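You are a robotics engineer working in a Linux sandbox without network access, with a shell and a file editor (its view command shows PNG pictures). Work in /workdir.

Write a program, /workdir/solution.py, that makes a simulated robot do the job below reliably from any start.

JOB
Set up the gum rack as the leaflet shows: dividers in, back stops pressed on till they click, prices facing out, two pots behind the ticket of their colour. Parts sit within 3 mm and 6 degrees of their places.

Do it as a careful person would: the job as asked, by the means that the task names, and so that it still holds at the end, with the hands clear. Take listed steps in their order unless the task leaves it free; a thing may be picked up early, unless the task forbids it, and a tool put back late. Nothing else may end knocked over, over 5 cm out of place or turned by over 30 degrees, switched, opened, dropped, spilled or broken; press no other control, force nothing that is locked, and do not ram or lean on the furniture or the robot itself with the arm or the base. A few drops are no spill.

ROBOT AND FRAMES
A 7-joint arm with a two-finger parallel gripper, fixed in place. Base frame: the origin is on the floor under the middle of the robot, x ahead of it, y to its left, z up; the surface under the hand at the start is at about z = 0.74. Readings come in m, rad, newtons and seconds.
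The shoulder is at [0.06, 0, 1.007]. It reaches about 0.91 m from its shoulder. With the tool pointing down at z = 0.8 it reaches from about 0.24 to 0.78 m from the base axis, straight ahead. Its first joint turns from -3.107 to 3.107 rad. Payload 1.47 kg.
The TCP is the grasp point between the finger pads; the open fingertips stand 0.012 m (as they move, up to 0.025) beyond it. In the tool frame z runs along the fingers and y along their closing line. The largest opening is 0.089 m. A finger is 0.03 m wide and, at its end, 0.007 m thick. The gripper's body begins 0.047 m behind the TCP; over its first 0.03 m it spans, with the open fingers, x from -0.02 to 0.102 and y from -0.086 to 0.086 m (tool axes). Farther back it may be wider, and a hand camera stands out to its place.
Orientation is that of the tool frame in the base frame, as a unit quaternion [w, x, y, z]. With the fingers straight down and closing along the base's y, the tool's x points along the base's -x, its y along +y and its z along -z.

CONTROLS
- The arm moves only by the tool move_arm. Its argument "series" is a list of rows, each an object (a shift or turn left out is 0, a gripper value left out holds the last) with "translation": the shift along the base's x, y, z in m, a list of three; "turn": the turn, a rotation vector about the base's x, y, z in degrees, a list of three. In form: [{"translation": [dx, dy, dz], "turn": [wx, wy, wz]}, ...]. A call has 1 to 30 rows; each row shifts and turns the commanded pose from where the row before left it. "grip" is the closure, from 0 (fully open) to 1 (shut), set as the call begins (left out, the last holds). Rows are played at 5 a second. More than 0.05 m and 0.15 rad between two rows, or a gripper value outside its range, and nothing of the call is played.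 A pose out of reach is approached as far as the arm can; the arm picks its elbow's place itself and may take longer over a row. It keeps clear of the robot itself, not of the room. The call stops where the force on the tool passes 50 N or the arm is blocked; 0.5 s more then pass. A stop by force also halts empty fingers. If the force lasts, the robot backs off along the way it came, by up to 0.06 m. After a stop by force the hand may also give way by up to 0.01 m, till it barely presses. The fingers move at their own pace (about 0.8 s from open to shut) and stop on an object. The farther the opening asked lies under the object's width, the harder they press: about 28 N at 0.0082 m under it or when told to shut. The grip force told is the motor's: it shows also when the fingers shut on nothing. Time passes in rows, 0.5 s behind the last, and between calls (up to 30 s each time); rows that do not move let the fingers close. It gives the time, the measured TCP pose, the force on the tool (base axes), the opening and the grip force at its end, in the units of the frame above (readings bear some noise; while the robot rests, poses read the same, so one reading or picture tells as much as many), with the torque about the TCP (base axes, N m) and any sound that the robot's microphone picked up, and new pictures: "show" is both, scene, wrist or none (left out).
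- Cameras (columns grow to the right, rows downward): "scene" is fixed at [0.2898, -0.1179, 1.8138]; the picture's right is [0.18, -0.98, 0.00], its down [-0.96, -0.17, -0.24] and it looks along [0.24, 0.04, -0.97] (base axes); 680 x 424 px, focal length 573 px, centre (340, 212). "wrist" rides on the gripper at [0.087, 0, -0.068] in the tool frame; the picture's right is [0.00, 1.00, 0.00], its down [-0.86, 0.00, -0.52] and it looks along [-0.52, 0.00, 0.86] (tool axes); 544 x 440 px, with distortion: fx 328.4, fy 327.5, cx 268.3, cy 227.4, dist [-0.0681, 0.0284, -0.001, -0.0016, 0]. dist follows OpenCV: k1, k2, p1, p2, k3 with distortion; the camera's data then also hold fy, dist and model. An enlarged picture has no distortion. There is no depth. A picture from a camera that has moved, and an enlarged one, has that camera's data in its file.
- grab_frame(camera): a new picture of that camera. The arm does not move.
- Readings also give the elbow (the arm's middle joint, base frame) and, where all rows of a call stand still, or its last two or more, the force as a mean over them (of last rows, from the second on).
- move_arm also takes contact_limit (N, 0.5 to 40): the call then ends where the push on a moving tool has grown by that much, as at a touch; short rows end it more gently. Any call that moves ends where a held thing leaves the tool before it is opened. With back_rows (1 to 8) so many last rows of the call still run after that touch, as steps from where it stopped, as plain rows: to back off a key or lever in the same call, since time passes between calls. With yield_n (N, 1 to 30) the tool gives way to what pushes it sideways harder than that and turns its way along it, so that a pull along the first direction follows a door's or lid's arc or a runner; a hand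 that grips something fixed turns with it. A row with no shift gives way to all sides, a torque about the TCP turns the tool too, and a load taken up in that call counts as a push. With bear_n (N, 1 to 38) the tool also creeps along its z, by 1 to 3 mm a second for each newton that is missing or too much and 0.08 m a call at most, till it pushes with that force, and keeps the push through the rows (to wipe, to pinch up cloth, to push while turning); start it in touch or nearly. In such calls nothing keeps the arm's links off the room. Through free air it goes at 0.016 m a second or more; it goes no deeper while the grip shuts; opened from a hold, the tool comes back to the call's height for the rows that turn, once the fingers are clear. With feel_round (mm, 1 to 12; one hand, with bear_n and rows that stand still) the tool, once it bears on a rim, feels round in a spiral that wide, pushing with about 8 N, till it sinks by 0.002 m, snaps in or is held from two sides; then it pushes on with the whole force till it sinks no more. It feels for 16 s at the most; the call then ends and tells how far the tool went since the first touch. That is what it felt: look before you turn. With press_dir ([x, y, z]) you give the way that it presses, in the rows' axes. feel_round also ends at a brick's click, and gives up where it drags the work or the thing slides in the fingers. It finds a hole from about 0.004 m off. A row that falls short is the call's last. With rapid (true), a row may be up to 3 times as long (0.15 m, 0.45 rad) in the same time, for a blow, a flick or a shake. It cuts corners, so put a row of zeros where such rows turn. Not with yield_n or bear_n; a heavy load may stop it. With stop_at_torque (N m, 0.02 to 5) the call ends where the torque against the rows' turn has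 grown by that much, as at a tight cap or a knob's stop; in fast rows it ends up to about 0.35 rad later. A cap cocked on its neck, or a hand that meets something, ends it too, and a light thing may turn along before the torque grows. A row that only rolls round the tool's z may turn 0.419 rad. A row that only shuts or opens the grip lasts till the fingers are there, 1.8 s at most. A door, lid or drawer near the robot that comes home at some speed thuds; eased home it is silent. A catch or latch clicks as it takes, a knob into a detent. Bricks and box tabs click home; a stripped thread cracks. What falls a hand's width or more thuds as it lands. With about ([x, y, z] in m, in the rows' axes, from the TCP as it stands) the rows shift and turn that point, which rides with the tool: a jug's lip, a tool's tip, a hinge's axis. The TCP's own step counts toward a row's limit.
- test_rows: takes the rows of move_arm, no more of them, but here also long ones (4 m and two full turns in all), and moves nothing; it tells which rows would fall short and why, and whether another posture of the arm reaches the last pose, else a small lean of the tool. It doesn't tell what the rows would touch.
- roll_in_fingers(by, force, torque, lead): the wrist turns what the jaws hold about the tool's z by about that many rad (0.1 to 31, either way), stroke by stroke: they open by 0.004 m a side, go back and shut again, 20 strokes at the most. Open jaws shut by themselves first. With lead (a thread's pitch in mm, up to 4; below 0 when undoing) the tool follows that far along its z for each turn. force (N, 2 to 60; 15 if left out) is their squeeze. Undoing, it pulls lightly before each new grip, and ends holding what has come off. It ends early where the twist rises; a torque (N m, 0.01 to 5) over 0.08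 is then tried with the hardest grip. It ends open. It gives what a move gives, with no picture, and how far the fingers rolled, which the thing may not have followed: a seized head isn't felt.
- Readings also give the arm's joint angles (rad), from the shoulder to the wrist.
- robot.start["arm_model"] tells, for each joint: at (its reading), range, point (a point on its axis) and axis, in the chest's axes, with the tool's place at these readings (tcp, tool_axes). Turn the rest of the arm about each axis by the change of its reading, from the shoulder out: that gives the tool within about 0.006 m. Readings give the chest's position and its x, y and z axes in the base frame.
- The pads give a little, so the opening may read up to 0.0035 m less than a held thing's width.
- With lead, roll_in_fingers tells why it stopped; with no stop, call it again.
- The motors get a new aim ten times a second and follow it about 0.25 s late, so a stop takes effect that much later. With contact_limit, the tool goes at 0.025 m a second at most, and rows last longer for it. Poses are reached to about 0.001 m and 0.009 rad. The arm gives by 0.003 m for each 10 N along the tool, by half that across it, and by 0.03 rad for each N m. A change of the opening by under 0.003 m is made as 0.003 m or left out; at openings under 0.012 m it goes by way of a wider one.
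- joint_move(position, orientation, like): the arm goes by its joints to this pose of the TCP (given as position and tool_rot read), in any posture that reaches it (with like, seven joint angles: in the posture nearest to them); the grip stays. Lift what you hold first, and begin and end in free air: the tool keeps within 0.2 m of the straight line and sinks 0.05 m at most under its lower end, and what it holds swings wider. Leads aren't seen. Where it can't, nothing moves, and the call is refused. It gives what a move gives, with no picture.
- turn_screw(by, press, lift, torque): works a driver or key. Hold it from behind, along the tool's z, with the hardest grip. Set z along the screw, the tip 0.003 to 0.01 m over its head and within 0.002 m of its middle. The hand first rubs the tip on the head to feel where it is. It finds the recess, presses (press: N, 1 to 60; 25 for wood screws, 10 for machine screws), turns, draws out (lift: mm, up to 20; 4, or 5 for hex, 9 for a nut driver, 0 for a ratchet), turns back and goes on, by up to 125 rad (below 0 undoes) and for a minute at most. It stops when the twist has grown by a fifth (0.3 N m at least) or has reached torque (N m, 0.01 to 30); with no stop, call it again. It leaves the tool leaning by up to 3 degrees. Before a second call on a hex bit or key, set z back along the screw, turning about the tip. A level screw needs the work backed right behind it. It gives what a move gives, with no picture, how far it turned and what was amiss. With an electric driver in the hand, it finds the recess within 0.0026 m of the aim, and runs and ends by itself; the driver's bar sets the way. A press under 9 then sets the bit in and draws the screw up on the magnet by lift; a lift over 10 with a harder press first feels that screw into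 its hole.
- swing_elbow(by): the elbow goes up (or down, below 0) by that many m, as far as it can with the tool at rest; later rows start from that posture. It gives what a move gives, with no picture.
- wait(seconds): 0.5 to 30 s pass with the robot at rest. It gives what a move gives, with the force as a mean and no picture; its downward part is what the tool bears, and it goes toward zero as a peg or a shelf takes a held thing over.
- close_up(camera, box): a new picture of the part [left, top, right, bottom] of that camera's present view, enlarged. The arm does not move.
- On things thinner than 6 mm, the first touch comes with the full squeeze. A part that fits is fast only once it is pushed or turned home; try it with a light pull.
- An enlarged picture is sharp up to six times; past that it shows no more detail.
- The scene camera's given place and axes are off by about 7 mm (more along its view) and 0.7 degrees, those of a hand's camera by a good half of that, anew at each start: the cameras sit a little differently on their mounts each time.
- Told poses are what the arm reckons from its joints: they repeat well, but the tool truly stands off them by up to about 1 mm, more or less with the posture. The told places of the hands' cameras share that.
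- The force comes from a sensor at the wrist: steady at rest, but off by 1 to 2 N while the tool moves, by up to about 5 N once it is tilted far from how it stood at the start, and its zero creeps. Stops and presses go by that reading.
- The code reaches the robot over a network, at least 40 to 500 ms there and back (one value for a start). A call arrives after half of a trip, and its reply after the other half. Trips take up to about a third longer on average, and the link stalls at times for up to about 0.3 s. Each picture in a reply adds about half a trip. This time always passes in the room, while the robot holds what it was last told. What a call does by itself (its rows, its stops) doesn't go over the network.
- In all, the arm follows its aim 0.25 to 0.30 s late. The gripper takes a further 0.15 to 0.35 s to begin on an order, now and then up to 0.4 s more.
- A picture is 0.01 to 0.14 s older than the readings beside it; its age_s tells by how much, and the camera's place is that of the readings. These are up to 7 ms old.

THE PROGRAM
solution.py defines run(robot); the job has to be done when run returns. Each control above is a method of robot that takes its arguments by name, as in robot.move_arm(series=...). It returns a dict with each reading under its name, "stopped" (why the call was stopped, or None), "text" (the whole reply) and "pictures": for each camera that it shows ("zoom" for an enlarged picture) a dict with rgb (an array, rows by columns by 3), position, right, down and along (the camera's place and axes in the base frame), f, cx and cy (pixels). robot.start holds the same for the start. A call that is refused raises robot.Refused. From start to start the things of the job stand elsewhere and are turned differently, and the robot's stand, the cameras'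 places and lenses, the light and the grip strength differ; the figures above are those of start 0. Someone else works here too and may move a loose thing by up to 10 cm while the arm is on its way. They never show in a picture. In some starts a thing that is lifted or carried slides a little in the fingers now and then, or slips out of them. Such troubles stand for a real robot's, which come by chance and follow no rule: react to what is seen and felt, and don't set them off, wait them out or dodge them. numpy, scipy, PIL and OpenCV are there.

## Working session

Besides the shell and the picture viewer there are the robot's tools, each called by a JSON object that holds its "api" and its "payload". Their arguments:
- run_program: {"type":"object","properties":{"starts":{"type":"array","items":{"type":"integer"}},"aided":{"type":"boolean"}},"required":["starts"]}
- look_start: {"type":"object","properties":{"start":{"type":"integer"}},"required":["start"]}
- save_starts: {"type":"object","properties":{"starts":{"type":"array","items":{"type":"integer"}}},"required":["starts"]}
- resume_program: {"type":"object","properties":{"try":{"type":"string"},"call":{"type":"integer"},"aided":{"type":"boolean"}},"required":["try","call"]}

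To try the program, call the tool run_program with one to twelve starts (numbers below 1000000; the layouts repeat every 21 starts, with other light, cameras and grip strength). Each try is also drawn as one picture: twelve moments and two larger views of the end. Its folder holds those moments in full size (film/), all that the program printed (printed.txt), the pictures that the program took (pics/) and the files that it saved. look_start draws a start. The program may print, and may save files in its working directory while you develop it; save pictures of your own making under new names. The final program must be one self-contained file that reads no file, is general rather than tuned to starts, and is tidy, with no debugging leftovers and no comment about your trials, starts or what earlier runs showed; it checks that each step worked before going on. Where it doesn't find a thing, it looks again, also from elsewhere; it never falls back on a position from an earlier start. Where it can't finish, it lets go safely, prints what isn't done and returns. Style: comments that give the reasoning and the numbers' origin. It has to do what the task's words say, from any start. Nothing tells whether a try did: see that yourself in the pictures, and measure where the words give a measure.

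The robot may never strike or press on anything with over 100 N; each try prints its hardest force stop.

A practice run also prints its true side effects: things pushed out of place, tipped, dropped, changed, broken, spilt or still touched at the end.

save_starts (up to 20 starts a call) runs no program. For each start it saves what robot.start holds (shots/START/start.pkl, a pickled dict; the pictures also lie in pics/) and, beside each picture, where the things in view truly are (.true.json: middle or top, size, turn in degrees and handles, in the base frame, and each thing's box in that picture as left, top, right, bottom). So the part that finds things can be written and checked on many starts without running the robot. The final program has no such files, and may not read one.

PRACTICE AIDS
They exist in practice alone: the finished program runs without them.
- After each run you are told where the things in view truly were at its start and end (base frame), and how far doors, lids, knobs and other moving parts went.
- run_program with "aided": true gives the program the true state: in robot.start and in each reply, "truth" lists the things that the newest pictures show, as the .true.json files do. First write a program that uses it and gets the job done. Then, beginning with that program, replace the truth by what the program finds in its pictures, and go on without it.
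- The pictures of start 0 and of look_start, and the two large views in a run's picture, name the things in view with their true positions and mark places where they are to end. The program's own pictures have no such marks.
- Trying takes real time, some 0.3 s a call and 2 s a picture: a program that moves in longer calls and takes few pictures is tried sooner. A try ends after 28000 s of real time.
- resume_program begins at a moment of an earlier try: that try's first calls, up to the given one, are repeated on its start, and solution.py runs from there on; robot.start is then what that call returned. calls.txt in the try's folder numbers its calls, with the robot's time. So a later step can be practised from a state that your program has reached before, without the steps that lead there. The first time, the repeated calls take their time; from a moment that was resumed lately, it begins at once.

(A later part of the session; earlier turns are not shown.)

```bash
cd /workdir; cat dev/p6_job.py | sed -n 1,420p
```

```text
# ---------------------------------------------------------------- planning a move

MOST_LEAN = 76 * DEG            # beyond this the wrist comes down on the table
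PUSHING = Grip(np.eye(4), np.zeros(3), 0.023, 0.025, by_tips=True, hover=0.0)
NUDGING = replace(PUSHING, width=0.0, opening=0.0)
DRAGGING = replace(NUDGING)
HAULING = replace(NUDGING, opening=FULL_OPENING)


@dataclass(eq=False)
class Pick:
    """A grip on a part that stands or lies at a pose."""
    part: np.ndarray
    grip: Grip
    cost: float = 0.0


@functools.cache
def hand_shape(opening):
    return finger_shape(opening) + HAND_BODY


def lean_cost(tool):
    """Upright is best; leaning, the camera had better be on the high side."""
    lean = lean_of(tool)
    return lean + lean ** 2 + 0.2 * (tool[2, 0] < -0.02)


class Planner:
    """Chooses how to grip a part, and where to take it with that grip. `misses` are the tool's
    poses in earlier attempts that came to nothing."""

    def __init__(self, scene, kind, part, goal, misses=()):
        self.scene, self.arm, self.kind, self.part = scene, scene.arm, kind, part
        self.goal, self.misses, self.bare = goal, misses, []
        self.clutter, self.itself = Clutter(scene.pieces()), Clutter(bodies(kind.shape))
        for name in ("pick_strain", "goal_strain", "onward_strain"):
            setattr(self, name, functools.cache(getattr(self, name)))

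    def strain(self, tool, grip, load=None):
        """Like Arm.strain, for gripping or letting go here, with the way in and out."""
        arm, load = self.arm, moved(self.kind.shape, inv(grip.tool)) if load is None else load
        shut, wide = hand_shape(grip.width + 2 * MM), hand_shape(grip.opening)
        if heights(shut, tool)[0] < arm.level + (-1.5 if grip.by_tips else 1) * MM:
            return np.inf
        hover = backed(tool, grip.hover)
        way = [backed(tool, back) for back in np.arange(0, grip.hover, 0.015)]
        way += [raised(hover, up) for up in np.arange(0, 0.125 - grip.hover, 0.025)]
        room = np.inf
        for shape, place in [(shut, tool)] + [(wide, place) for place in way]:
            # The hand is drawn 1.5 mm too large, except at the tips.
            place = backed(place, 0 if grip.by_tips else -2.5 * MM)
            room = min(room, self.clutter.room(shape, place) + 1.5 * MM)
            if room < 0:
                return np.inf
        return arm.strain(tool, load) + 0.3 * arm.strain(hover, []) + 2 * shortfall(room, 5 * MM)

    def pick_strain(self, pick):
        grip, tool = pick.grip, gripping(pick.part, pick.grip)
        if (self.itself.room(hand_shape(grip.width + 2 * MM), grip.tool) < 0
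                or self.itself.room(hand_shape(grip.opening), inv(pick.part) @ tool) < 0):
            return np.inf
        return self.strain(tool, grip) + 2 * self.tried(tool)

    def goal_strain(self, goal, grip):
        tool = self.scene.pose_of(goal) @ grip.tool
        if not goal.is_wall():
            return self.strain(tool, grip)
        if abs(grip.tool[2, 1]) < 0.9:      # one finger has to be at the part's foot
            return np.inf
        shift = PUSH_IN * self.scene.seat(goal)[:3, 1]
        grip = replace(grip, opening=grip.width + 10 * MM)
        return max(self.strain(tool, grip), self.strain(pose(shift) @ tool, grip, []))

    def tried(self, tool):
        return sum(apart(tool, miss) < 0.015 and norm(step_between(tool, miss)[3:]) < 20 * DEG
                   for miss in self.misses)

    def picks(self, part, grips):
        """Those of the grips that come from above, with the jaws not too far from level."""
        found, tools = [], np.array([grip.tool for grip in grips])
        for twin in self.kind.twins:
            for grip, tool in zip(grips, part @ twin @ tools):
                most_slope = np.sin(SLIGHT) if grip.roll else 0.75
                if -tool[2, 2] > np.cos(MOST_LEAN) and abs(tool[2, 1]) < most_slope:
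                    turn = wrap(heading_of(tool) - self.arm.azimuth(tool[:3, 3]))
                    cost = grip.cost + lean_cost(tool) * (1 + 3 * grip.by_tips) + 0.05 * abs(turn)
                    found.append(Pick(part @ twin, grip, cost))
        return found

    def straight_in(self, part):
        """(cost, pick): the easiest pick with which the part can go to its goal, or None."""
        def strain(pick):
            there = self.goal_strain(self.goal, pick.grip)
            return there if there == np.inf else there + self.pick_strain(pick)

        picks = self.picks(part, [grip for grip in self.kind.grips if grip.seats])
        return easiest([(pick.cost + lean_cost(pick.grip.tool), pick) for pick in picks], strain)

    def way_up(self, part):
        """(tool, shift, grip) for pushing the foot of a flat part that leans on something
        towards that prop, until it is steep enough to be gripped by its faces; or None."""
        along, _, up = part[:3, :3].T
        if not is_flat(self.kind) or abs(along[2]) > 0.1 or not 0.35 < up[2] < 0.95:
            return None
        foot = flat(*part[:2, 3], heights(self.kind.shape, part)[0], np.arctan2(-up[0], up[1]))
        x, y, z = apply(inv(foot), self.clutter.points).T
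        ahead = (np.abs(x) < 0.02) & (y > 0) & (y < 0.05) & (z > 3 * MM) & (z < 0.04)
        free = np.where(ahead, y - z / np.tan(STEEP * DEG) - 2 * MM, np.inf)
        if free.min() == np.inf or z[free.argmin()] < 0.018:    # over a low prop it would tip
            return None
        facing = np.eye(4) if along @ foot[:3, 0] > 0 else HALF_TURN
        steep = foot @ flat(0, free.min()) @ tipped(x=STEEP - 90) @ facing
        # The fingers, 30 mm wide, start on the ground 8 mm short of the part.
        start = (0, -0.025, finger_reach(PUSHING.opening) + MM)
        shift = (free.min() + 8 * MM) * foot[:3, 1]
        cost, tool = easiest(
            [(0, foot @ hand(start, side * np.pi / 2)) for side in (-1, 1)],
            lambda tool: np.inf if self.tried(tool) else
            max(self.strain(tool, PUSHING, []), self.strain(pose(shift) @ tool, PUSHING, [])))
        cost += 0 if tool is None else self.straight_in(steep)[0]
        return (tool, shift, PUSHING) if cost < np.inf else None

    def rests(self):
        """(cost, goals) for each attitude in which the part may be set down and gripped anew.
        Upright is best; the last resort is to lay it on open ground as it lies."""
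        kind = self.kind
        size = norm(corners_of(kind.shape) - middle_of(kind.shape), axis=1).max()
        self.bare = self.scene.bare_spots(self.part[:3, 3], size + 0.012)
        turns = [(0, np.eye(4)), (12, pose(axes=settled(kind.shape, self.part)[:3, :3]))]
        walls = []
        if is_flat(kind):
            # One that lies is leant on something. One that is the wrong way up is let fall on
            # its back, so that a ticket shows its label.
            walls = [(1, [goal for holder in (DIVIDERS, PRICES, THE_DECK)
                          for goal in leaning_places(holder, turn)])
                     for turn in (np.eye(4), HALF_TURN)]
            turns += [(6, tipped(x=-25) @ tipped(y=angle))
                      for angle in ((90, 180, 270) if is_ticket(kind) else [180])]
        else:
            # Let go from such a tilt, half of what topples them, they rock back on to their feet.
            tilt = 10 if is_pot(kind) else 20
            turns += [(0.6, tipped(x, y)) for way in (-tilt, tilt) for x, y in ((way, 0), (0, way))]
        return walls + [(cost, [Goal(None, spot @ tipped(z=yaw), resting(kind.shape, turn))
                                for spot in self.bare for yaw in range(0, 360, 30)])
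                        for cost, turn in turns if self.bare]

    def best_goal(self, grip, goals):
        """(cost, goal): the best of these places to leave the part with this grip."""
        options = []
        for goal in goals:
            place = self.scene.pose_of(goal)
            out, top = place[:2, 3] - self.arm.shoulder[:2], place[:2, 2] * (not goal.is_wall())
            if apart(place, self.part) > 0.015 or np.abs(place - self.part)[:3, 2].max() > 0.3:
                # The next grip will come from the part's top, which had better face the robot.
                options.append((0.5 * apart(place, self.part) + 0.8 * (top @ unit(out) + norm(top)),
                                goal))

        def strain(goal):
            onward = self.onward_strain(goal)
            return onward if onward == np.inf else onward + self.goal_strain(goal, grip)

        return easiest(options, strain)

    def onward_strain(self, goal):
        """The strain of getting hold of the part again there."""
        seat = self.scene.seat(goal)
        if not goal.is_wall():
            return min(2.0, max(self.arm.strain(seat @ hand((0, 0, 0.05), heading), [])
                                for heading in (0, np.pi)))
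        if self.clutter.room(self.kind.shape, raised(seat @ goal.rest, 2 * MM)) < 1.5 * MM:
            return np.inf
        steep = flat(0, -7 * MM) @ tipped(x=STEEP - ASLANT) @ pose(axes=goal.rest[:3, :3])
        return self.straight_in(seat @ steep)[0]

    def by_way_of_rest(self, held=None):
        """(pick, goal) for setting the part down in a better way; `held` if it is in hand."""
        rests = self.rests()
        best_goal = functools.cache(lambda grip, rest: self.best_goal(grip, rests[rest][1]))
        options = [(pick.cost + cost + lean_cost(goals[0].rest @ pick.grip.tool), (pick, rest))
                   for pick in ([held] if held else self.picks(self.part, self.kind.grips))
                   for rest, (cost, goals) in enumerate(rests)
                   if lean_of(goals[0].rest @ pick.grip.tool) < MOST_LEAN]

        def strain(option):
            pick, rest = option
            first = 0.0 if held else self.pick_strain(pick)
            return first if first == np.inf else first + best_goal(pick.grip, rest)[0]

        cost, option = easiest(options, strain)
        log("  by rest", cost, len(options), option and option[1])  #DBG
        return (option[0], best_goal(option[0].grip, option[1])[1]) if option else (None, None)

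    def touching(self, tool):
        """The pose, lowered until the shut fingers meet the part."""
        while (self.itself.room(hand_shape(0.0), inv(self.part) @ tool) > MM
               and tool[2, 3] > self.arm.level):
            tool = raised(tool, -MM)
        return tool

    def slides(self, angles):
        """(cost, shift) for each free way, in these directions, to more open ground."""
        shape, found = self.kind.shape, []
        for angle, length in itertools.product(angles, (0.02, 0.04, 0.08, 0.12)):
            shift = length * np.array([np.cos(angle), np.sin(angle), 0])
            rooms = [min(self.clutter.room(shape, place, 0.03),
                         self.arm.clearance(place, shape, hand=False))
                     for place in (pose(shift * t) @ self.part for t in np.linspace(0, 1, 13))]
            if min(rooms) > min(rooms[0], 3 * MM) - MM:
                end = pose(apply(self.part, middle_of(shape)) + shift)
                onward = min((apart(end, spot) for spot in self.bare), default=1)
                tight = np.mean([shortfall(room, 0.01) for room in rooms])
                found.append((2 * shortfall(rooms[-1], 0.03) + 2 * tight + 6 * onward, shift))
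        return found

    def hauls(self):
        """(cost, (tool, shift, grip)) for pinching a far stop or pot, however it is turned and
        if only with the pads' corners, and drawing it in. The hand has to lean by some 45
        degrees to get there, and then can come back but little before the wrist is straight."""
        arm, kind, part = self.arm, self.kind, self.part
        if is_flat(kind) or apart(part, pose(arm.shoulder)) < 0.7:
            return []
        top = np.array((0, -18, 48) if kind is A_STOP else (0, 0, 69)) * MM     # wall, or cap
        spot = apply(part, top if tilt_of(part) < SLIGHT else middle_of(kind.shape))
        found, slides = [], self.slides([arm.azimuth(spot) + np.pi])
        for lean, turn, short in itertools.product(range(20, 50, 2), (0, -12, 12), range(0, 31, 3)):
            pads = hand(spot, arm.azimuth(spot) + turn * DEG, lean * DEG)
            tool = backed(arm.drawn_in(pads, short * MM), finger_reach(0) - 10 * MM)
            if self.itself.room(hand_shape(FULL_OPENING), inv(part) @ tool) > 2 * MM:
                found += [(cost + 0.1 * short - 3, (tool, shift, HAULING)) for cost, shift in slides]
        return found

    def way_out(self, earlier):
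        """(tool, shift, grip) for shifting a part that is hemmed in or too far off, or None.
        One that lies on the table is best dragged. One that leans is wedged by that, and wood
        holds better than the fingertips. The grips used `earlier` give way to the other."""
        arm, shape, part = self.arm, self.kind.shape, self.part
        middle, (low, top) = apply(part, middle_of(shape)), heights(shape, part)
        sticks = is_flat(self.kind) and (abs(part[2, 1]) < 0.95 or low > arm.level + 0.018)
        lengthwise = self.slides([np.arctan2(y, x) + turn for x, y, z in part[:3, :3].T
                                  for turn in (0, np.pi) if abs(z) < 0.7])
        any_way, options = lengthwise + self.slides(ALL_ROUND), self.hauls()
        for along, turn, lean in itertools.product((0, -50, 50) if self.kind is A_DIVIDER else [0],
                                                   range(-90, 91, 15), range(0, 46, 15)):
            spot = middle + along * MM * part[:3, 0]
            tool = hand((*spot[:2], top), arm.azimuth(spot) + turn * DEG, lean * DEG)
            tool = self.touching(backed(tool, finger_reach(0) + 0.02))
            # Pressed high up, a part that leans would tip over its prop.
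            high = apply(tool, (0, 0, finger_reach(0)))[2] - spot[2]
            cost = (lean + 0.1 * abs(turn)) * DEG + 5 * MM * abs(along) + 100 * high + 2 * sticks
            options += [(cost + more, (tool, shift, DRAGGING)) for more, shift in any_way]
        for (cost, shift), tips, turn in itertools.product(
                lengthwise, np.arange(low + MM, top - 2 * MM, 6 * MM), range(4)):
            # The fingers, up to 30 mm across, come down 7 mm or more behind the part.
            behind = ((middle - apply(part, corners_of(shape))) @ unit(shift)).max() + 22 * MM
            tool = hand((*(middle - behind * unit(shift))[:2], tips + finger_reach(0)),
                        np.arctan2(shift[1], shift[0]) + turn * np.pi / 2)
            options.append((cost + 30 * (tips - low) + 2 * (not sticks),
                            (tool, shift + 11 * MM * unit(shift), NUDGING)))

        def strain(option):
            tool, shift, grip = option
            worst = 0.0
            for share in np.linspace(1, 0, int(norm(shift) / 0.015) + 2):
                if worst < np.inf:
                    worst = max(worst, self.strain(pose(shift * share) @ tool, grip, []))
            return worst + 2 * self.tried(tool)

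        return easiest([(cost + 1.5 * earlier.count(option[2]), option)
                        for cost, option in options], strain)[1]


# ---------------------------------------------------------------- the job

class Job:
    """Takes the parts and puts them in, one by one."""

    def __init__(self, robot):
        self.arm = Arm(robot)
        self.scene = Scene(self.arm)
        self.kind = None            # of the part that is being worked on
        self.goal = None            # its place in the rack
        self.misses = []            # the tool's poses in attempts since it was last in hand
        self.shoves = []            # the grips with which it has been shifted
        self.traces = []            # goals at which it may be, the likeliest first
        self.last = None            # its last known pose, once it has been handled
        self.grip = None            # while it is held
        self.held = None            # its pose in the tool frame, as last measured ...
        self.anchor = None          # ... and as the pads hold it, by all that is known

    def hold(self, held):
        self.held, self.arm.load = held, moved(self.kind.shape, held)

    # ---- taking a part

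    def approach(self, tool):
        if not self.arm.creep(tool):
            self.arm.follow([backed(self.arm.tool, 0.02)])
            raise Trouble("the hand met something on its way down")

    def take(self, pick):
        arm, kind, grip = self.arm, self.kind, pick.grip
        log("take", kind.name, pick.part, "grip", grip.tool, grip.width * 1e3, grip.roll / DEG, "lean", lean_of(pick.part @ grip.tool) / DEG)  #DBG
        arm.grip(grip.opening)
        hover = backed(gripping(pick.part, grip))
        arm.travel(hover)
        self.misses.append(gripping(pick.part, grip))
        self.approach(hover)
        foot = (*apply(pick.part, grip.pinch)[:2], heights(kind.shape, pick.part)[0])
        rocks = is_flat(kind) and abs(pick.part[2, 1]) < 0.2
        spread = (2 * MM, 2 * MM, 0.4 * MM, 0.03 if rocks else 0.002, 0.002, 0.05)
        part, agreement = measure([arm.look()], kind.shape, pick.part, spread, 4 * MM,
                                  self.scene.pieces(), hand(foot, heading_of(hover)),
                                  printed=is_ticket(kind) and grip.by_tips)
        log("  hover", part, untwist(inv(pick.part) @ part) * 1e3, agreement)  #DBG
        dbg_cmp(kind, part)  #DBG
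        if agreement < 0.55:
            raise Trouble(f"the {kind.name} is not where it was")
        goal = gripping(part, grip)
        arm.follow([backed(goal)])
        if not grip.by_tips:
            self.approach(goal)
        elif not arm.creep(goal, 3 * MM):       # the ground may be felt a little early
            goal = raised(goal, np.clip(arm.tool[2, 3] + MM - goal[2, 3], 0, 3 * MM))
        if arm.off(goal) > 0.7:
            arm.creep(goal)
        log("  at grasp", step_between(arm.tool, goal) * 1e3, arm.joints)  #DBG
        if arm.off(goal) > 3:
            raise Trouble(f"the hand does not get to the {kind.name}")
        self.traces, self.last = [Goal(None, flat(*foot), pose(-np.array(foot)) @ part)], part
        # The tips move outwards as they close, so near the ground they close no more than needed.
        arm.grip(grip.width - 10 * MM if grip.by_tips else 0)
        log("  gripped", arm.opening * 1e3)  #DBG
        if not -4 * MM < arm.opening - grip.width < 2.5 * MM or arm.opening < 2 * MM:
            self.let_go(grip.opening)
            raise Trouble(f"the fingers did not close on the {kind.name}")
        # The pads centre the part and turn it flat; along them it stays as it stood.
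        pads = pose(apply(inv(grip.tool), grip.pinch))
        off = untwist(inv(pads) @ inv(arm.tool) @ part @ grip.tool @ pads)
        self.grip, arm.load_width = grip, grip.width
        self.anchor = pads @ twist(off * (1, 0, 1, 0, 1, 0)) @ inv(pads) @ inv(grip.tool)
        self.hold(self.anchor)
        self.lift()
        arm.headroom, self.misses = HEADROOM, []

    def lift(self):
        """Draws the part out gently, lest the deck or a stand come up with it. A touch is
        also reported where a push ends, so only a pull counts."""
        arm = self.arm
        goal = arm.within_reach(raised(arm.tool, 0.02), 2 * MM)
        for _ in range(4):
            free = arm.creep(goal)
            log("  lifted", arm.opening * 1e3, arm.stopped, arm.force)  #DBG
            if free:
                return
            if arm.force[2] < -TOUCH:
                break
        self.let_go()
        raise Trouble(f"the {self.kind.name} is stuck")

    def let_go(self, opening=None):
        arm = self.arm
        self.grip, arm.load = None, []
        arm.grip(arm.opening + WIDER * MM if opening is None else opening)
        arm.follow([backed(arm.tool)], 0.012)
        arm.follow([arm.aloft(arm.tool)])
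        arm.grip(FULL_OPENING)

    # ---- putting it in

    def foot(self, goal):
        """The frame at the held part's foot, which is to meet the goal's seat."""
        return self.arm.tool @ self.held @ inv(goal.rest)

    def height(self, goal):
        return self.foot(goal)[2, 3] - self.scene.seat(goal)[2, 3]

    def over(self, goal, height):
        """The tool's pose with the part this high over its goal."""
        return raised(self.scene.pose_of(goal), height) @ inv(self.held)

    def held_pose(self, views):
        """(pose, agreement) of the part in the fingers. The pads hold it centred and flat, but
        it can slide and tip between them. One camera hardly tells depth, so the depth that
        is known is kept until the picture speaks against it."""
        kind, tool = self.kind, self.arm.tool
        shape, loose = kind.shape, (MM, FIXED, 5 * MM, FIXED, 0.04, FIXED)
        if is_ticket(kind):
            # Seen edge on, only its short end tells anything, and cannot tell a slide from a tilt.
            shape = [solid(shape[0].corners / MM, kind.colour, shape[0].radius / MM, fewest=12)]
            loose = (0.2 * MM, FIXED, 5 * MM, FIXED, 0.004, FIXED)
        start = tool @ self.anchor
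        # A guess must not gain by sinking out of sight into what lies below.
        covers = higher_than(self.scene.pieces(), heights(kind.shape, start)[0])
        about = pose(apply(start, self.grip.pinch), hand((0, 0, 0), heading_of(tool))[:3, :3])

        def fitted(guess, spread=(MM, 0.3 * MM, 0.4 * MM, 0.002, 0.006, 0.005), slack=2 * MM):
            return measure(views, shape, guess, spread, slack, covers, about,
                           swell=0.15 * MM * is_flat(kind))

        part, agreement = fitted(start)
        shift = untwist(inv(about) @ part @ inv(start) @ about)
        log("  held", shift * 1e3, agreement)  #DBG
        in_place = (np.abs(shift[::2]) < (1.5 * MM, 1.5 * MM, 0.025)).all()
        if in_place and agreement > 0.85:
            return part, agreement
        # Things slide down rather than sideways, and slide or tip a little rather than far.
        # A ticket is too light to tip far, and seen edge on it would suit any such guess.
        best = agreement + 0.06 if in_place else 0.0
        changes = [(slide, 0) for slide in (0, 4, 8, 12, 16)]
        if not is_ticket(kind):
            changes += [(4, side * tip) for tip in range(6, 91, 6) for side in (-1, 1)]
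        for slide, tip in changes:
            if tip and best > 0.75:
                break
            guess = about @ flat(0, 0, slide * MM) @ tipped(y=tip) @ inv(about) @ start
            slid, _ = fitted(guess, loose, (4 if tip else 3) * MM)
            other, its_agreement = fitted(slid)
```

```bash
cd /workdir; cat dev/p6_job.py | sed -n 420,800p; sed -n 95,130p dev/dbg.py
```

```text
            other, its_agreement = fitted(slid)
            if its_agreement > max(best, 0.7 if tip else 0.55):
                best, self.anchor = its_agreement + 0.02, inv(tool) @ slid
                part, agreement = other, its_agreement
                log("  SLID", untwist(inv(about) @ part @ inv(start) @ about) * 1e3, agreement)  #DBG
        return part, agreement

    def see_held(self, goal):
        """Measures the part in the fingers. Returns the views, or None if it is not made out."""
        arm = self.arm
        if self.grip.by_tips:       # held like that, it cannot slide without falling
            return None
        aim = apply(self.foot(goal), (0, 0, 0.02)) + 0.025 * arm.tool[:3, 0]
        views = [arm.look(), arm.look(3, aim)]
        for view in views:
            view.in_hand = finger_shape(arm.opening)
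        dbg_dump(self.kind, views, self.anchor, arm, self.scene, self.grip)  #DBG
        part, agreement = self.held_pose(views)
        dbg_cmp(self.kind, part)  #DBG
        if agreement < 0.55:
            arm.play([STILL])       # the opening tells whether it is still there
            return None
        self.hold(inv(arm.tool) @ part)
        for view in views:
            view.in_hand += arm.load
        return views

    def carry(self, goal):
        """Carries the part high over its goal, following the holder if that has been moved."""
        for _ in range(4):
            planned = self.over(goal, 0)
            self.arm.travel(planned)
            views = self.see_held(goal)
            if norm(step_between(planned, self.over(goal, 0))[3:]) > 12 * DEG:
                raise Trouble(f"the {self.kind.name} has tipped in the fingers")
            if goal.fit is None:
                return
            if views is None:
                raise Trouble(f"the {self.kind.name} cannot be made out in the fingers")
            if not self.scene.see(goal.holder, views[:1]):
                log("DECK MOVED?")  #DBG
                self.scene.visit(goal.holder)
            elif apart(planned, self.over(goal, 0)) < 8 * MM:
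                return
        raise Trouble(f"the {goal.holder.name} cannot be made out under the hand")

    def line_up(self, goal, seat):
        """Steps the arm on its grid until the part's marks are over their places. Tilting
        by one step moves the part's foot by about half a millimetre, which fills the gaps.
        False if they stay far off."""
        arm, play = self.arm, np.array(goal.fit.play) * MM
        marks = np.array(goal.fit.marks) * MM
        marks = np.vstack([marks, marks + (0, 0, 12 * MM)])
        near = np.insert(list(itertools.product((-1, 0, 1), repeat=5)), 2, 0, axis=1)
        for _ in range(8):
            exact = step_between(arm.tool, seat @ goal.rest @ inv(self.held)) * (1, 1, 0, 1, 1, 1)
            steps = np.vstack([STILL, (np.round(exact / GRID) + near) * GRID])
            points = apply(self.foot(goal), marks)
            levers = points - arm.tool[:3, 3]
            after = points + steps[:, None, :3] + np.cross(steps[:, None, 3:], levers)
            miss = np.abs(apply(inv(seat), after) - marks)[..., :2] / play
            costs = miss.max(axis=(1, 2)) + 5 * norm(steps[:, 3:] - exact[3:], axis=1)
            log("  line", costs[0], costs.min(), steps[costs.argmin()] / GRID)  #DBG
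            if costs[0] < max(0.45, costs.min() + 0.1):
                break
            arm.follow([stepped(arm.tool, steps[costs.argmin()])])
        return costs[0] < costs.min() + 3

    def lower(self, goal, depth):
        """Lowers the part until it touches, slowly where a touch is to be expected."""
        for height, pace in ((depth - 3 * MM, 1.5 * MM), (4 * MM, 4 * MM), (-8 * MM, 1.5 * MM)):
            if not self.arm.creep(raised(self.arm.tool, height - self.height(goal)), pace):
                break
        log("  down", self.height(goal) * 1e3, self.arm.stopped, untwist(inv(self.scene.seat(goal)) @ self.foot(goal)) * 1e3)  #DBG

    def press(self):
        """Presses a back stop on, no harder than it takes to make it click. The arm gives
        outwards by a third of what it gives upwards, so for a straight push it aims inwards."""
        arm = self.arm
        way = unit(arm.drawn_in(pose((*arm.tool[:2, 3], -1)), 0.3)[:3, 3] - (*arm.tool[:2, 3], 0))
        for force in (12, 20, 28, 34, 38, 38):
            arm.play([STILL] * 5, bear_n=force, press_dir=way.tolist())
            log("  pressed", self.height(self.goal) * 1e3, force, arm.sounds)  #DBG
            if self.clicked():
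                return

    def clicked(self):
        return self.kind is A_STOP and "snap" in self.arm.sounds

    def insert(self, goal):
        """Puts the part into the deck. Where it catches it is measured afresh, and then felt in."""
        arm, depth = self.arm, goal.fit.depth * MM
        for attempt, aside in enumerate(np.array([0, 0, 0.9, -0.9, 0]) * MM):
            self.carry(goal)
            free = arm.creep(self.over(goal, depth + 4 * MM))
            views = self.see_held(goal)
            if (free and views and self.scene.see(goal.holder, views, 0.4)
                    and self.height(goal) > depth + 2 * MM
                    and self.line_up(goal, self.scene.seat(goal) @ flat(0, aside))):
                self.lower(goal, depth)
                caught = self.height(goal) - depth
                if caught > -4 * MM and not is_pot(self.kind):
                    if caught < 6 * MM:     # it stands on the rim, which tells how deep it is held
                        self.anchor = inv(arm.tool) @ raised(arm.tool @ self.held, -caught)
                        self.hold(self.anchor)
                    if attempt:
                        arm.play([STILL] * 5, bear_n=8, feel_round=3, press_dir=[0, 0, -1])
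                        log("  felt", self.height(goal) * 1e3, arm.stopped, untwist(inv(self.scene.seat(goal)) @ self.foot(goal)) * 1e3)  #DBG
                if self.kind is A_STOP:
                    if self.height(goal) < depth - 2 * MM:
                        self.press()
                elif self.height(goal) < 8 * MM:
                    return
            if self.clicked():
                return
            self.lift()
        raise Trouble(f"the {self.kind.name} does not go in")

    def put(self, goal):
        arm = self.arm
        log("put", goal.holder and goal.holder.name, self.scene.pose_of(goal), "lean", lean_of(self.over(goal, 0)) / DEG)  #DBG
        self.traces = [goal] + self.traces[-1:]
        if goal.fit is None:
            self.carry(goal)
            if arm.creep(self.over(goal, 0.02)):
                self.see_held(goal)
                self.lower(goal, 0.012)
            dbg_shot(arm, "rest")  #DBG
        else:
            self.insert(goal)
        self.traces, self.last = [goal], arm.tool @ self.held
        arm.headroom = max(HEADROOM, heights(self.kind.shape, self.last)[1] - arm.level + 0.012)
        if goal.is_wall():
            self.stand_up(goal)
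        else:
            self.let_go()

    def stand_up(self, goal):
        """Drops the flat part against its wall, and pushes its foot in with the lower finger."""
        arm, inwards = self.arm, self.scene.seat(goal)[:3, 1]
        end = pose(PUSH_IN * inwards) @ self.over(goal, 0)
        self.grip, arm.load = None, []
        arm.grip(arm.opening + 10 * MM)
        dbg_shot(arm, "dropped")  #DBG
        arm.rub(step_between(arm.tool, end), 3)     # off the table it would ride over the foot
        dbg_shot(arm, "stood")  #DBG
        self.let_go(arm.opening)

    def shove(self, part, tool, shift, grip):
        """Moves a part without lifting it: pushes it along the ground, hauls it in, or drags it
        with the shut fingertips pressed lightly on it."""
        arm = self.arm
        log("DRAG-HAUL" if grip is HAULING else "DRAG" if grip is DRAGGING else "PUSH" if grip is PUSHING else "PUSH-NUDGE", self.kind.name, tool, shift * 1e3)  #DBG
        arm.grip(grip.opening)
        arm.travel(tool)
        self.misses.append(tool)
        self.shoves.append(grip)
        self.approach(raised(tool, 0.012))
        self.traces, self.last = [], pose(shift) @ part
        touched = not arm.creep(raised(tool, -(15 if grip is DRAGGING else 2) * MM), 1.5 * MM)
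        if grip is HAULING:
            arm.grip(0)
            log("  pinched", arm.opening * 1e3)  #DBG
            arm.creep(pose(shift) @ raised(arm.tool, 2 * MM))
            dbg_shot(arm, "haul")  #DBG
            arm.grip(FULL_OPENING)
            if tilt_of(part) < SLIGHT:      # then it is sought like any other that stands
                self.last = None
        elif grip is not DRAGGING:
            arm.follow([raised(arm.tool, 2 * MM * touched)])
            arm.creep(pose(shift) @ raised(tool, arm.tool[2, 3] - tool[2, 3]), 2 * MM)
            dbg_shot(arm, "push")  #DBG
            arm.follow([pose(-5 * MM * unit(shift)) @ arm.tool], 2 * MM)
        elif touched:
            # A part that leans sinks as it slides off its prop, so the start is slow.
            first = unit(shift) * 20 * MM
            arm.rub(first, 5, 0.7 * MM)
            arm.rub(shift - first, 4)
            dbg_shot(arm, "drag")  #DBG
        arm.follow([raised(arm.tool, 0.01)], 3 * MM)
        arm.follow([arm.aloft(arm.tool)])
        arm.grip(FULL_OPENING)

    def set_aside(self):
        """Frees the hand by setting the held part down at a safe place."""
        part, grip = self.arm.tool @ self.held, replace(self.grip, tool=inv(self.held))
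        _, goal = Planner(self.scene, self.kind, part, self.goal).by_way_of_rest(Pick(part, grip))
        if goal is None:
            raise Trouble(f"there is no place to set the {self.kind.name} down")
        self.put(goal)

    def note_slip(self):
        """A part that falls at a place where it was meant to be may well have landed there.
        It may also stand higher than anything else, up to a divider's length."""
        self.last = self.arm.tool @ self.held
        log("TROUBLE SLIP", self.kind.name, self.last, self.arm.sounds)  #DBG
        print("slip", self.kind.name, self.last[:3, 3].round(3), self.arm.sounds)  #DBG
        self.traces = [goal for goal in self.traces
                       if apart(self.scene.pose_of(goal), self.last) < 0.03]
        self.arm.headroom = 0.18
        self.let_go()

    # ---- a step

    def find(self):
        """The pose of the part that is being worked on, or else of a fresh one."""
        scene, kind, part = self.scene, self.kind, None
        if self.last is None:
            with contextlib.suppress(Trouble):
                goal = scene.locate(kind)
                part = scene.pose_of(goal)
                scene.forget(kind, part)
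                part = scene.confirm(kind, goal) if is_ticket(kind) else part
        for goal in self.traces:
            if part is None and tilt_of(scene.pose_of(goal)) < SLIGHT:
                part = scene.confirm(kind, goal)
        if part is None:
            part = scene.hunt(kind, None if self.last is None else self.last[:3, 3])
            log("FOUND", kind.name, part)  #DBG
            dbg_cmp(kind, part)  #DBG
            self.traces, self.last = [], part
        scene.forget(kind, part)
        self.arm.headroom = max(HEADROOM, heights(kind.shape, part)[1] - self.arm.level + 0.012)
        return part

    def is_seated(self, part, goal):
        """The job allows 3 mm, of which 0.6 are left for the error of measuring, and 6 degrees,
        which a part with its marks in place cannot exceed: the slots let it lean by 5."""
        marks = np.array(goal.fit.marks) * MM
        places = apply(self.scene.seat(goal), marks)
        miss = min(norm(apply(part @ twin, marks) - places, axis=1).max()
                   for twin in self.kind.twins)
        log("  seated?", miss * 1e3, tilt_of(part) / DEG)  #DBG
        return miss < 2.4 * MM and tilt_of(part) < SLIGHT

    def advance(self, part):
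        """Puts the part in, or else does what brings that nearer."""
        part = dbg_fake(self, part)  #DBG
        planner = Planner(self.scene, self.kind, part, self.goal, self.misses)
        pick, target = planner.straight_in(part)[1], self.goal
        if pick is None:
            if push := planner.way_up(part):
                return self.shove(part, *push)
            pick, target = planner.by_way_of_rest()
        # After three attempts in vain, a fallen part is shifted for a fresh start. One that
        # stands about in its place is not, since it would take the deck along.
        middle = middle_of(self.kind.shape)
        astray = norm(apply(part, middle) - apply(self.scene.pose_of(self.goal), middle)) > 6 * MM
        if astray and (pick is None or self.last is not None and len(self.misses) % 4 == 3):
            if push := planner.way_out(self.shoves):
                return self.shove(part, *push)
        if pick is None:
            raise Trouble(f"there is no way to move the {self.kind.name}")
        if target.is_wall():
            self.scene.visit(target.holder)
        self.take(pick)
        dbg_drop(self, self.goal)  #DBG
        self.put(target)

    def fit_part(self, kind, goal, check=False):
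        """Works on one part until it is seen in its place. With `check` it should be there."""
        arm, scene, reason = self.arm, self.scene, "it does not stay in its place"
        self.kind, self.goal, self.traces, self.last = kind, goal, [], None
        self.misses, self.shoves, arm.viewpoints, arm.sounds = [], [], [], ""
        if check:
            self.traces, self.last = [goal], scene.pose_of(goal)
            scene.forget(kind, self.last)
        for _ in range(20):
            try:
                if self.grip and self.clicked():
                    self.let_go()
                if self.grip:
                    self.set_aside()
                part = scene.pose_of(goal) if self.clicked() else self.find()
                if self.clicked() if kind is A_STOP else self.is_seated(part, goal):
                    scene.inside[THE_DECK].append((kind.shape, inv(scene.frame(THE_DECK)) @ part))
                    log("DONE", kind.name, untwist(inv(self.scene.seat(goal)) @ part) * 1e3)  #DBG
                    dbg_seat(kind, goal.seat)  #DBG
                    return
                self.advance(part)
            except Slipped:
                self.note_slip()
            except (Trouble, arm.robot.Refused) as trouble:
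                log("TROUBLE", trouble)  #DBG
                reason = trouble
        raise Trouble(reason)

    def get_ready(self):
        """Calibrates the camera, finds everything, and returns the leaflet's steps."""
        arm, scene = self.arm, self.scene
        arm.by_joints(arm.outlook(arm.azimuth(arm.tool[:3, 3])))
        fingers = scene.see_fingers()
        if FAKE: scene.read_leaflet(scene.survey()[:0] + [fingers][:0] + [arm.look()]); scene.calibrate(fingers)  #DBG
        lanes = scene.read_leaflet(scene.survey())
        if not any(scene.calibrate(fingers) for _ in range(3)):
            raise Trouble("the camera cannot be calibrated on the deck")
        return steps_for(lanes)

    def give_up(self):
        """Leaves the hand empty and clear of everything."""
        arm = self.arm
        for _ in range(2):
            with contextlib.suppress(Trouble, arm.robot.Refused):
                if self.grip:
                    self.set_aside()
        if self.grip:       # then it is lowered where it is, until it touches
            lowest = heights(self.kind.shape, arm.tool @ self.held)[0]
            with contextlib.suppress(Slipped):
                arm.creep(raised(arm.tool, arm.level - lowest))
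            self.let_go()
        arm.follow([arm.aloft(arm.tool)])


def run(robot):
    dbg_start(robot)  #DBG
    job, to_do = Job(robot), None
    try:
        steps = job.get_ready()
        steps = dbg_steps(steps)  #DBG
        # What merely stands in the deck can be nudged by later parts, so it is checked again.
        to_do = [(kind, goal, False) for kind, goal in steps]
        to_do += [(kind, goal, True) for kind, goal in steps if is_ticket(kind) or is_pot(kind)]
        while to_do:
            job.fit_part(*to_do[0])
            del to_do[0]
        print("The rack is set up.")
    except (Trouble, robot.Refused) as trouble:
        job.give_up()
        names = [kind.name for kind, _, check in to_do or () if check == to_do[0][2]]
        print(f"Not done: {', '.join(names) or 'the whole rack'} ({trouble}).")
    mid = arm.within_reach(mid)
    if DROPTILT: mid = pose(mid[:3, 3]) @ tipped(*rng.uniform(-DROPTILT, DROPTILT, 2)) @ pose(axes=mid[:3, :3])
    job.traces = [goal] + job.traces[-1:]
    arm.follow([a, arm.aloft(mid)])
    log("FORCED DROP", key, t, arm.tool)
    arm.load = []
    step = np.r_[unit(b[:3, 3] - a[:3, 3]) * 0.012, 0, 0, 0]
    arm.play([step] * 4, grip=float(1 - (arm.opening + 0.012) / FULL_OPENING))
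    raise Slipped("forced")
def dbg_steps(steps):
    if not ONLY: return steps
    return [s for k, n in ONLY.items() for s in [s for s in steps if s[0].name.split()[-1] == k][:n]]
def dbg_fake(job, part):
    if not FAKE: return part
    seen = DBG.setdefault("faked", [])
    if job.goal in seen: return part
    seen.append(job.goal); scene = job.scene; n = len(seen)
    rng = np.random.default_rng(int(abs(part[0, 3]) * 1e5) + n)
    holder = job.kind.source if is_flat(job.kind) and n % 2 else THE_DECK
    old = scene.frame(holder); a = rng.uniform(1.6, 4.7); d = rng.uniform(0.01, 0.1)
    new = flat(d * np.cos(a), d * np.sin(a)) @ old @ tipped(z=rng.uniform(-20, 20))
    scene.spots[holder] = [new]
    log("FORCED FAKE", holder.name, d * 1e3)
    if n == 9:
        real = job.put
        def put(goal):
            job.put = real; job.arm.travel(job.over(goal, 0)); job.give_up(); raise SystemExit
        job.put = put
    return part if holder is THE_DECK else new @ inv(old) @ part
```

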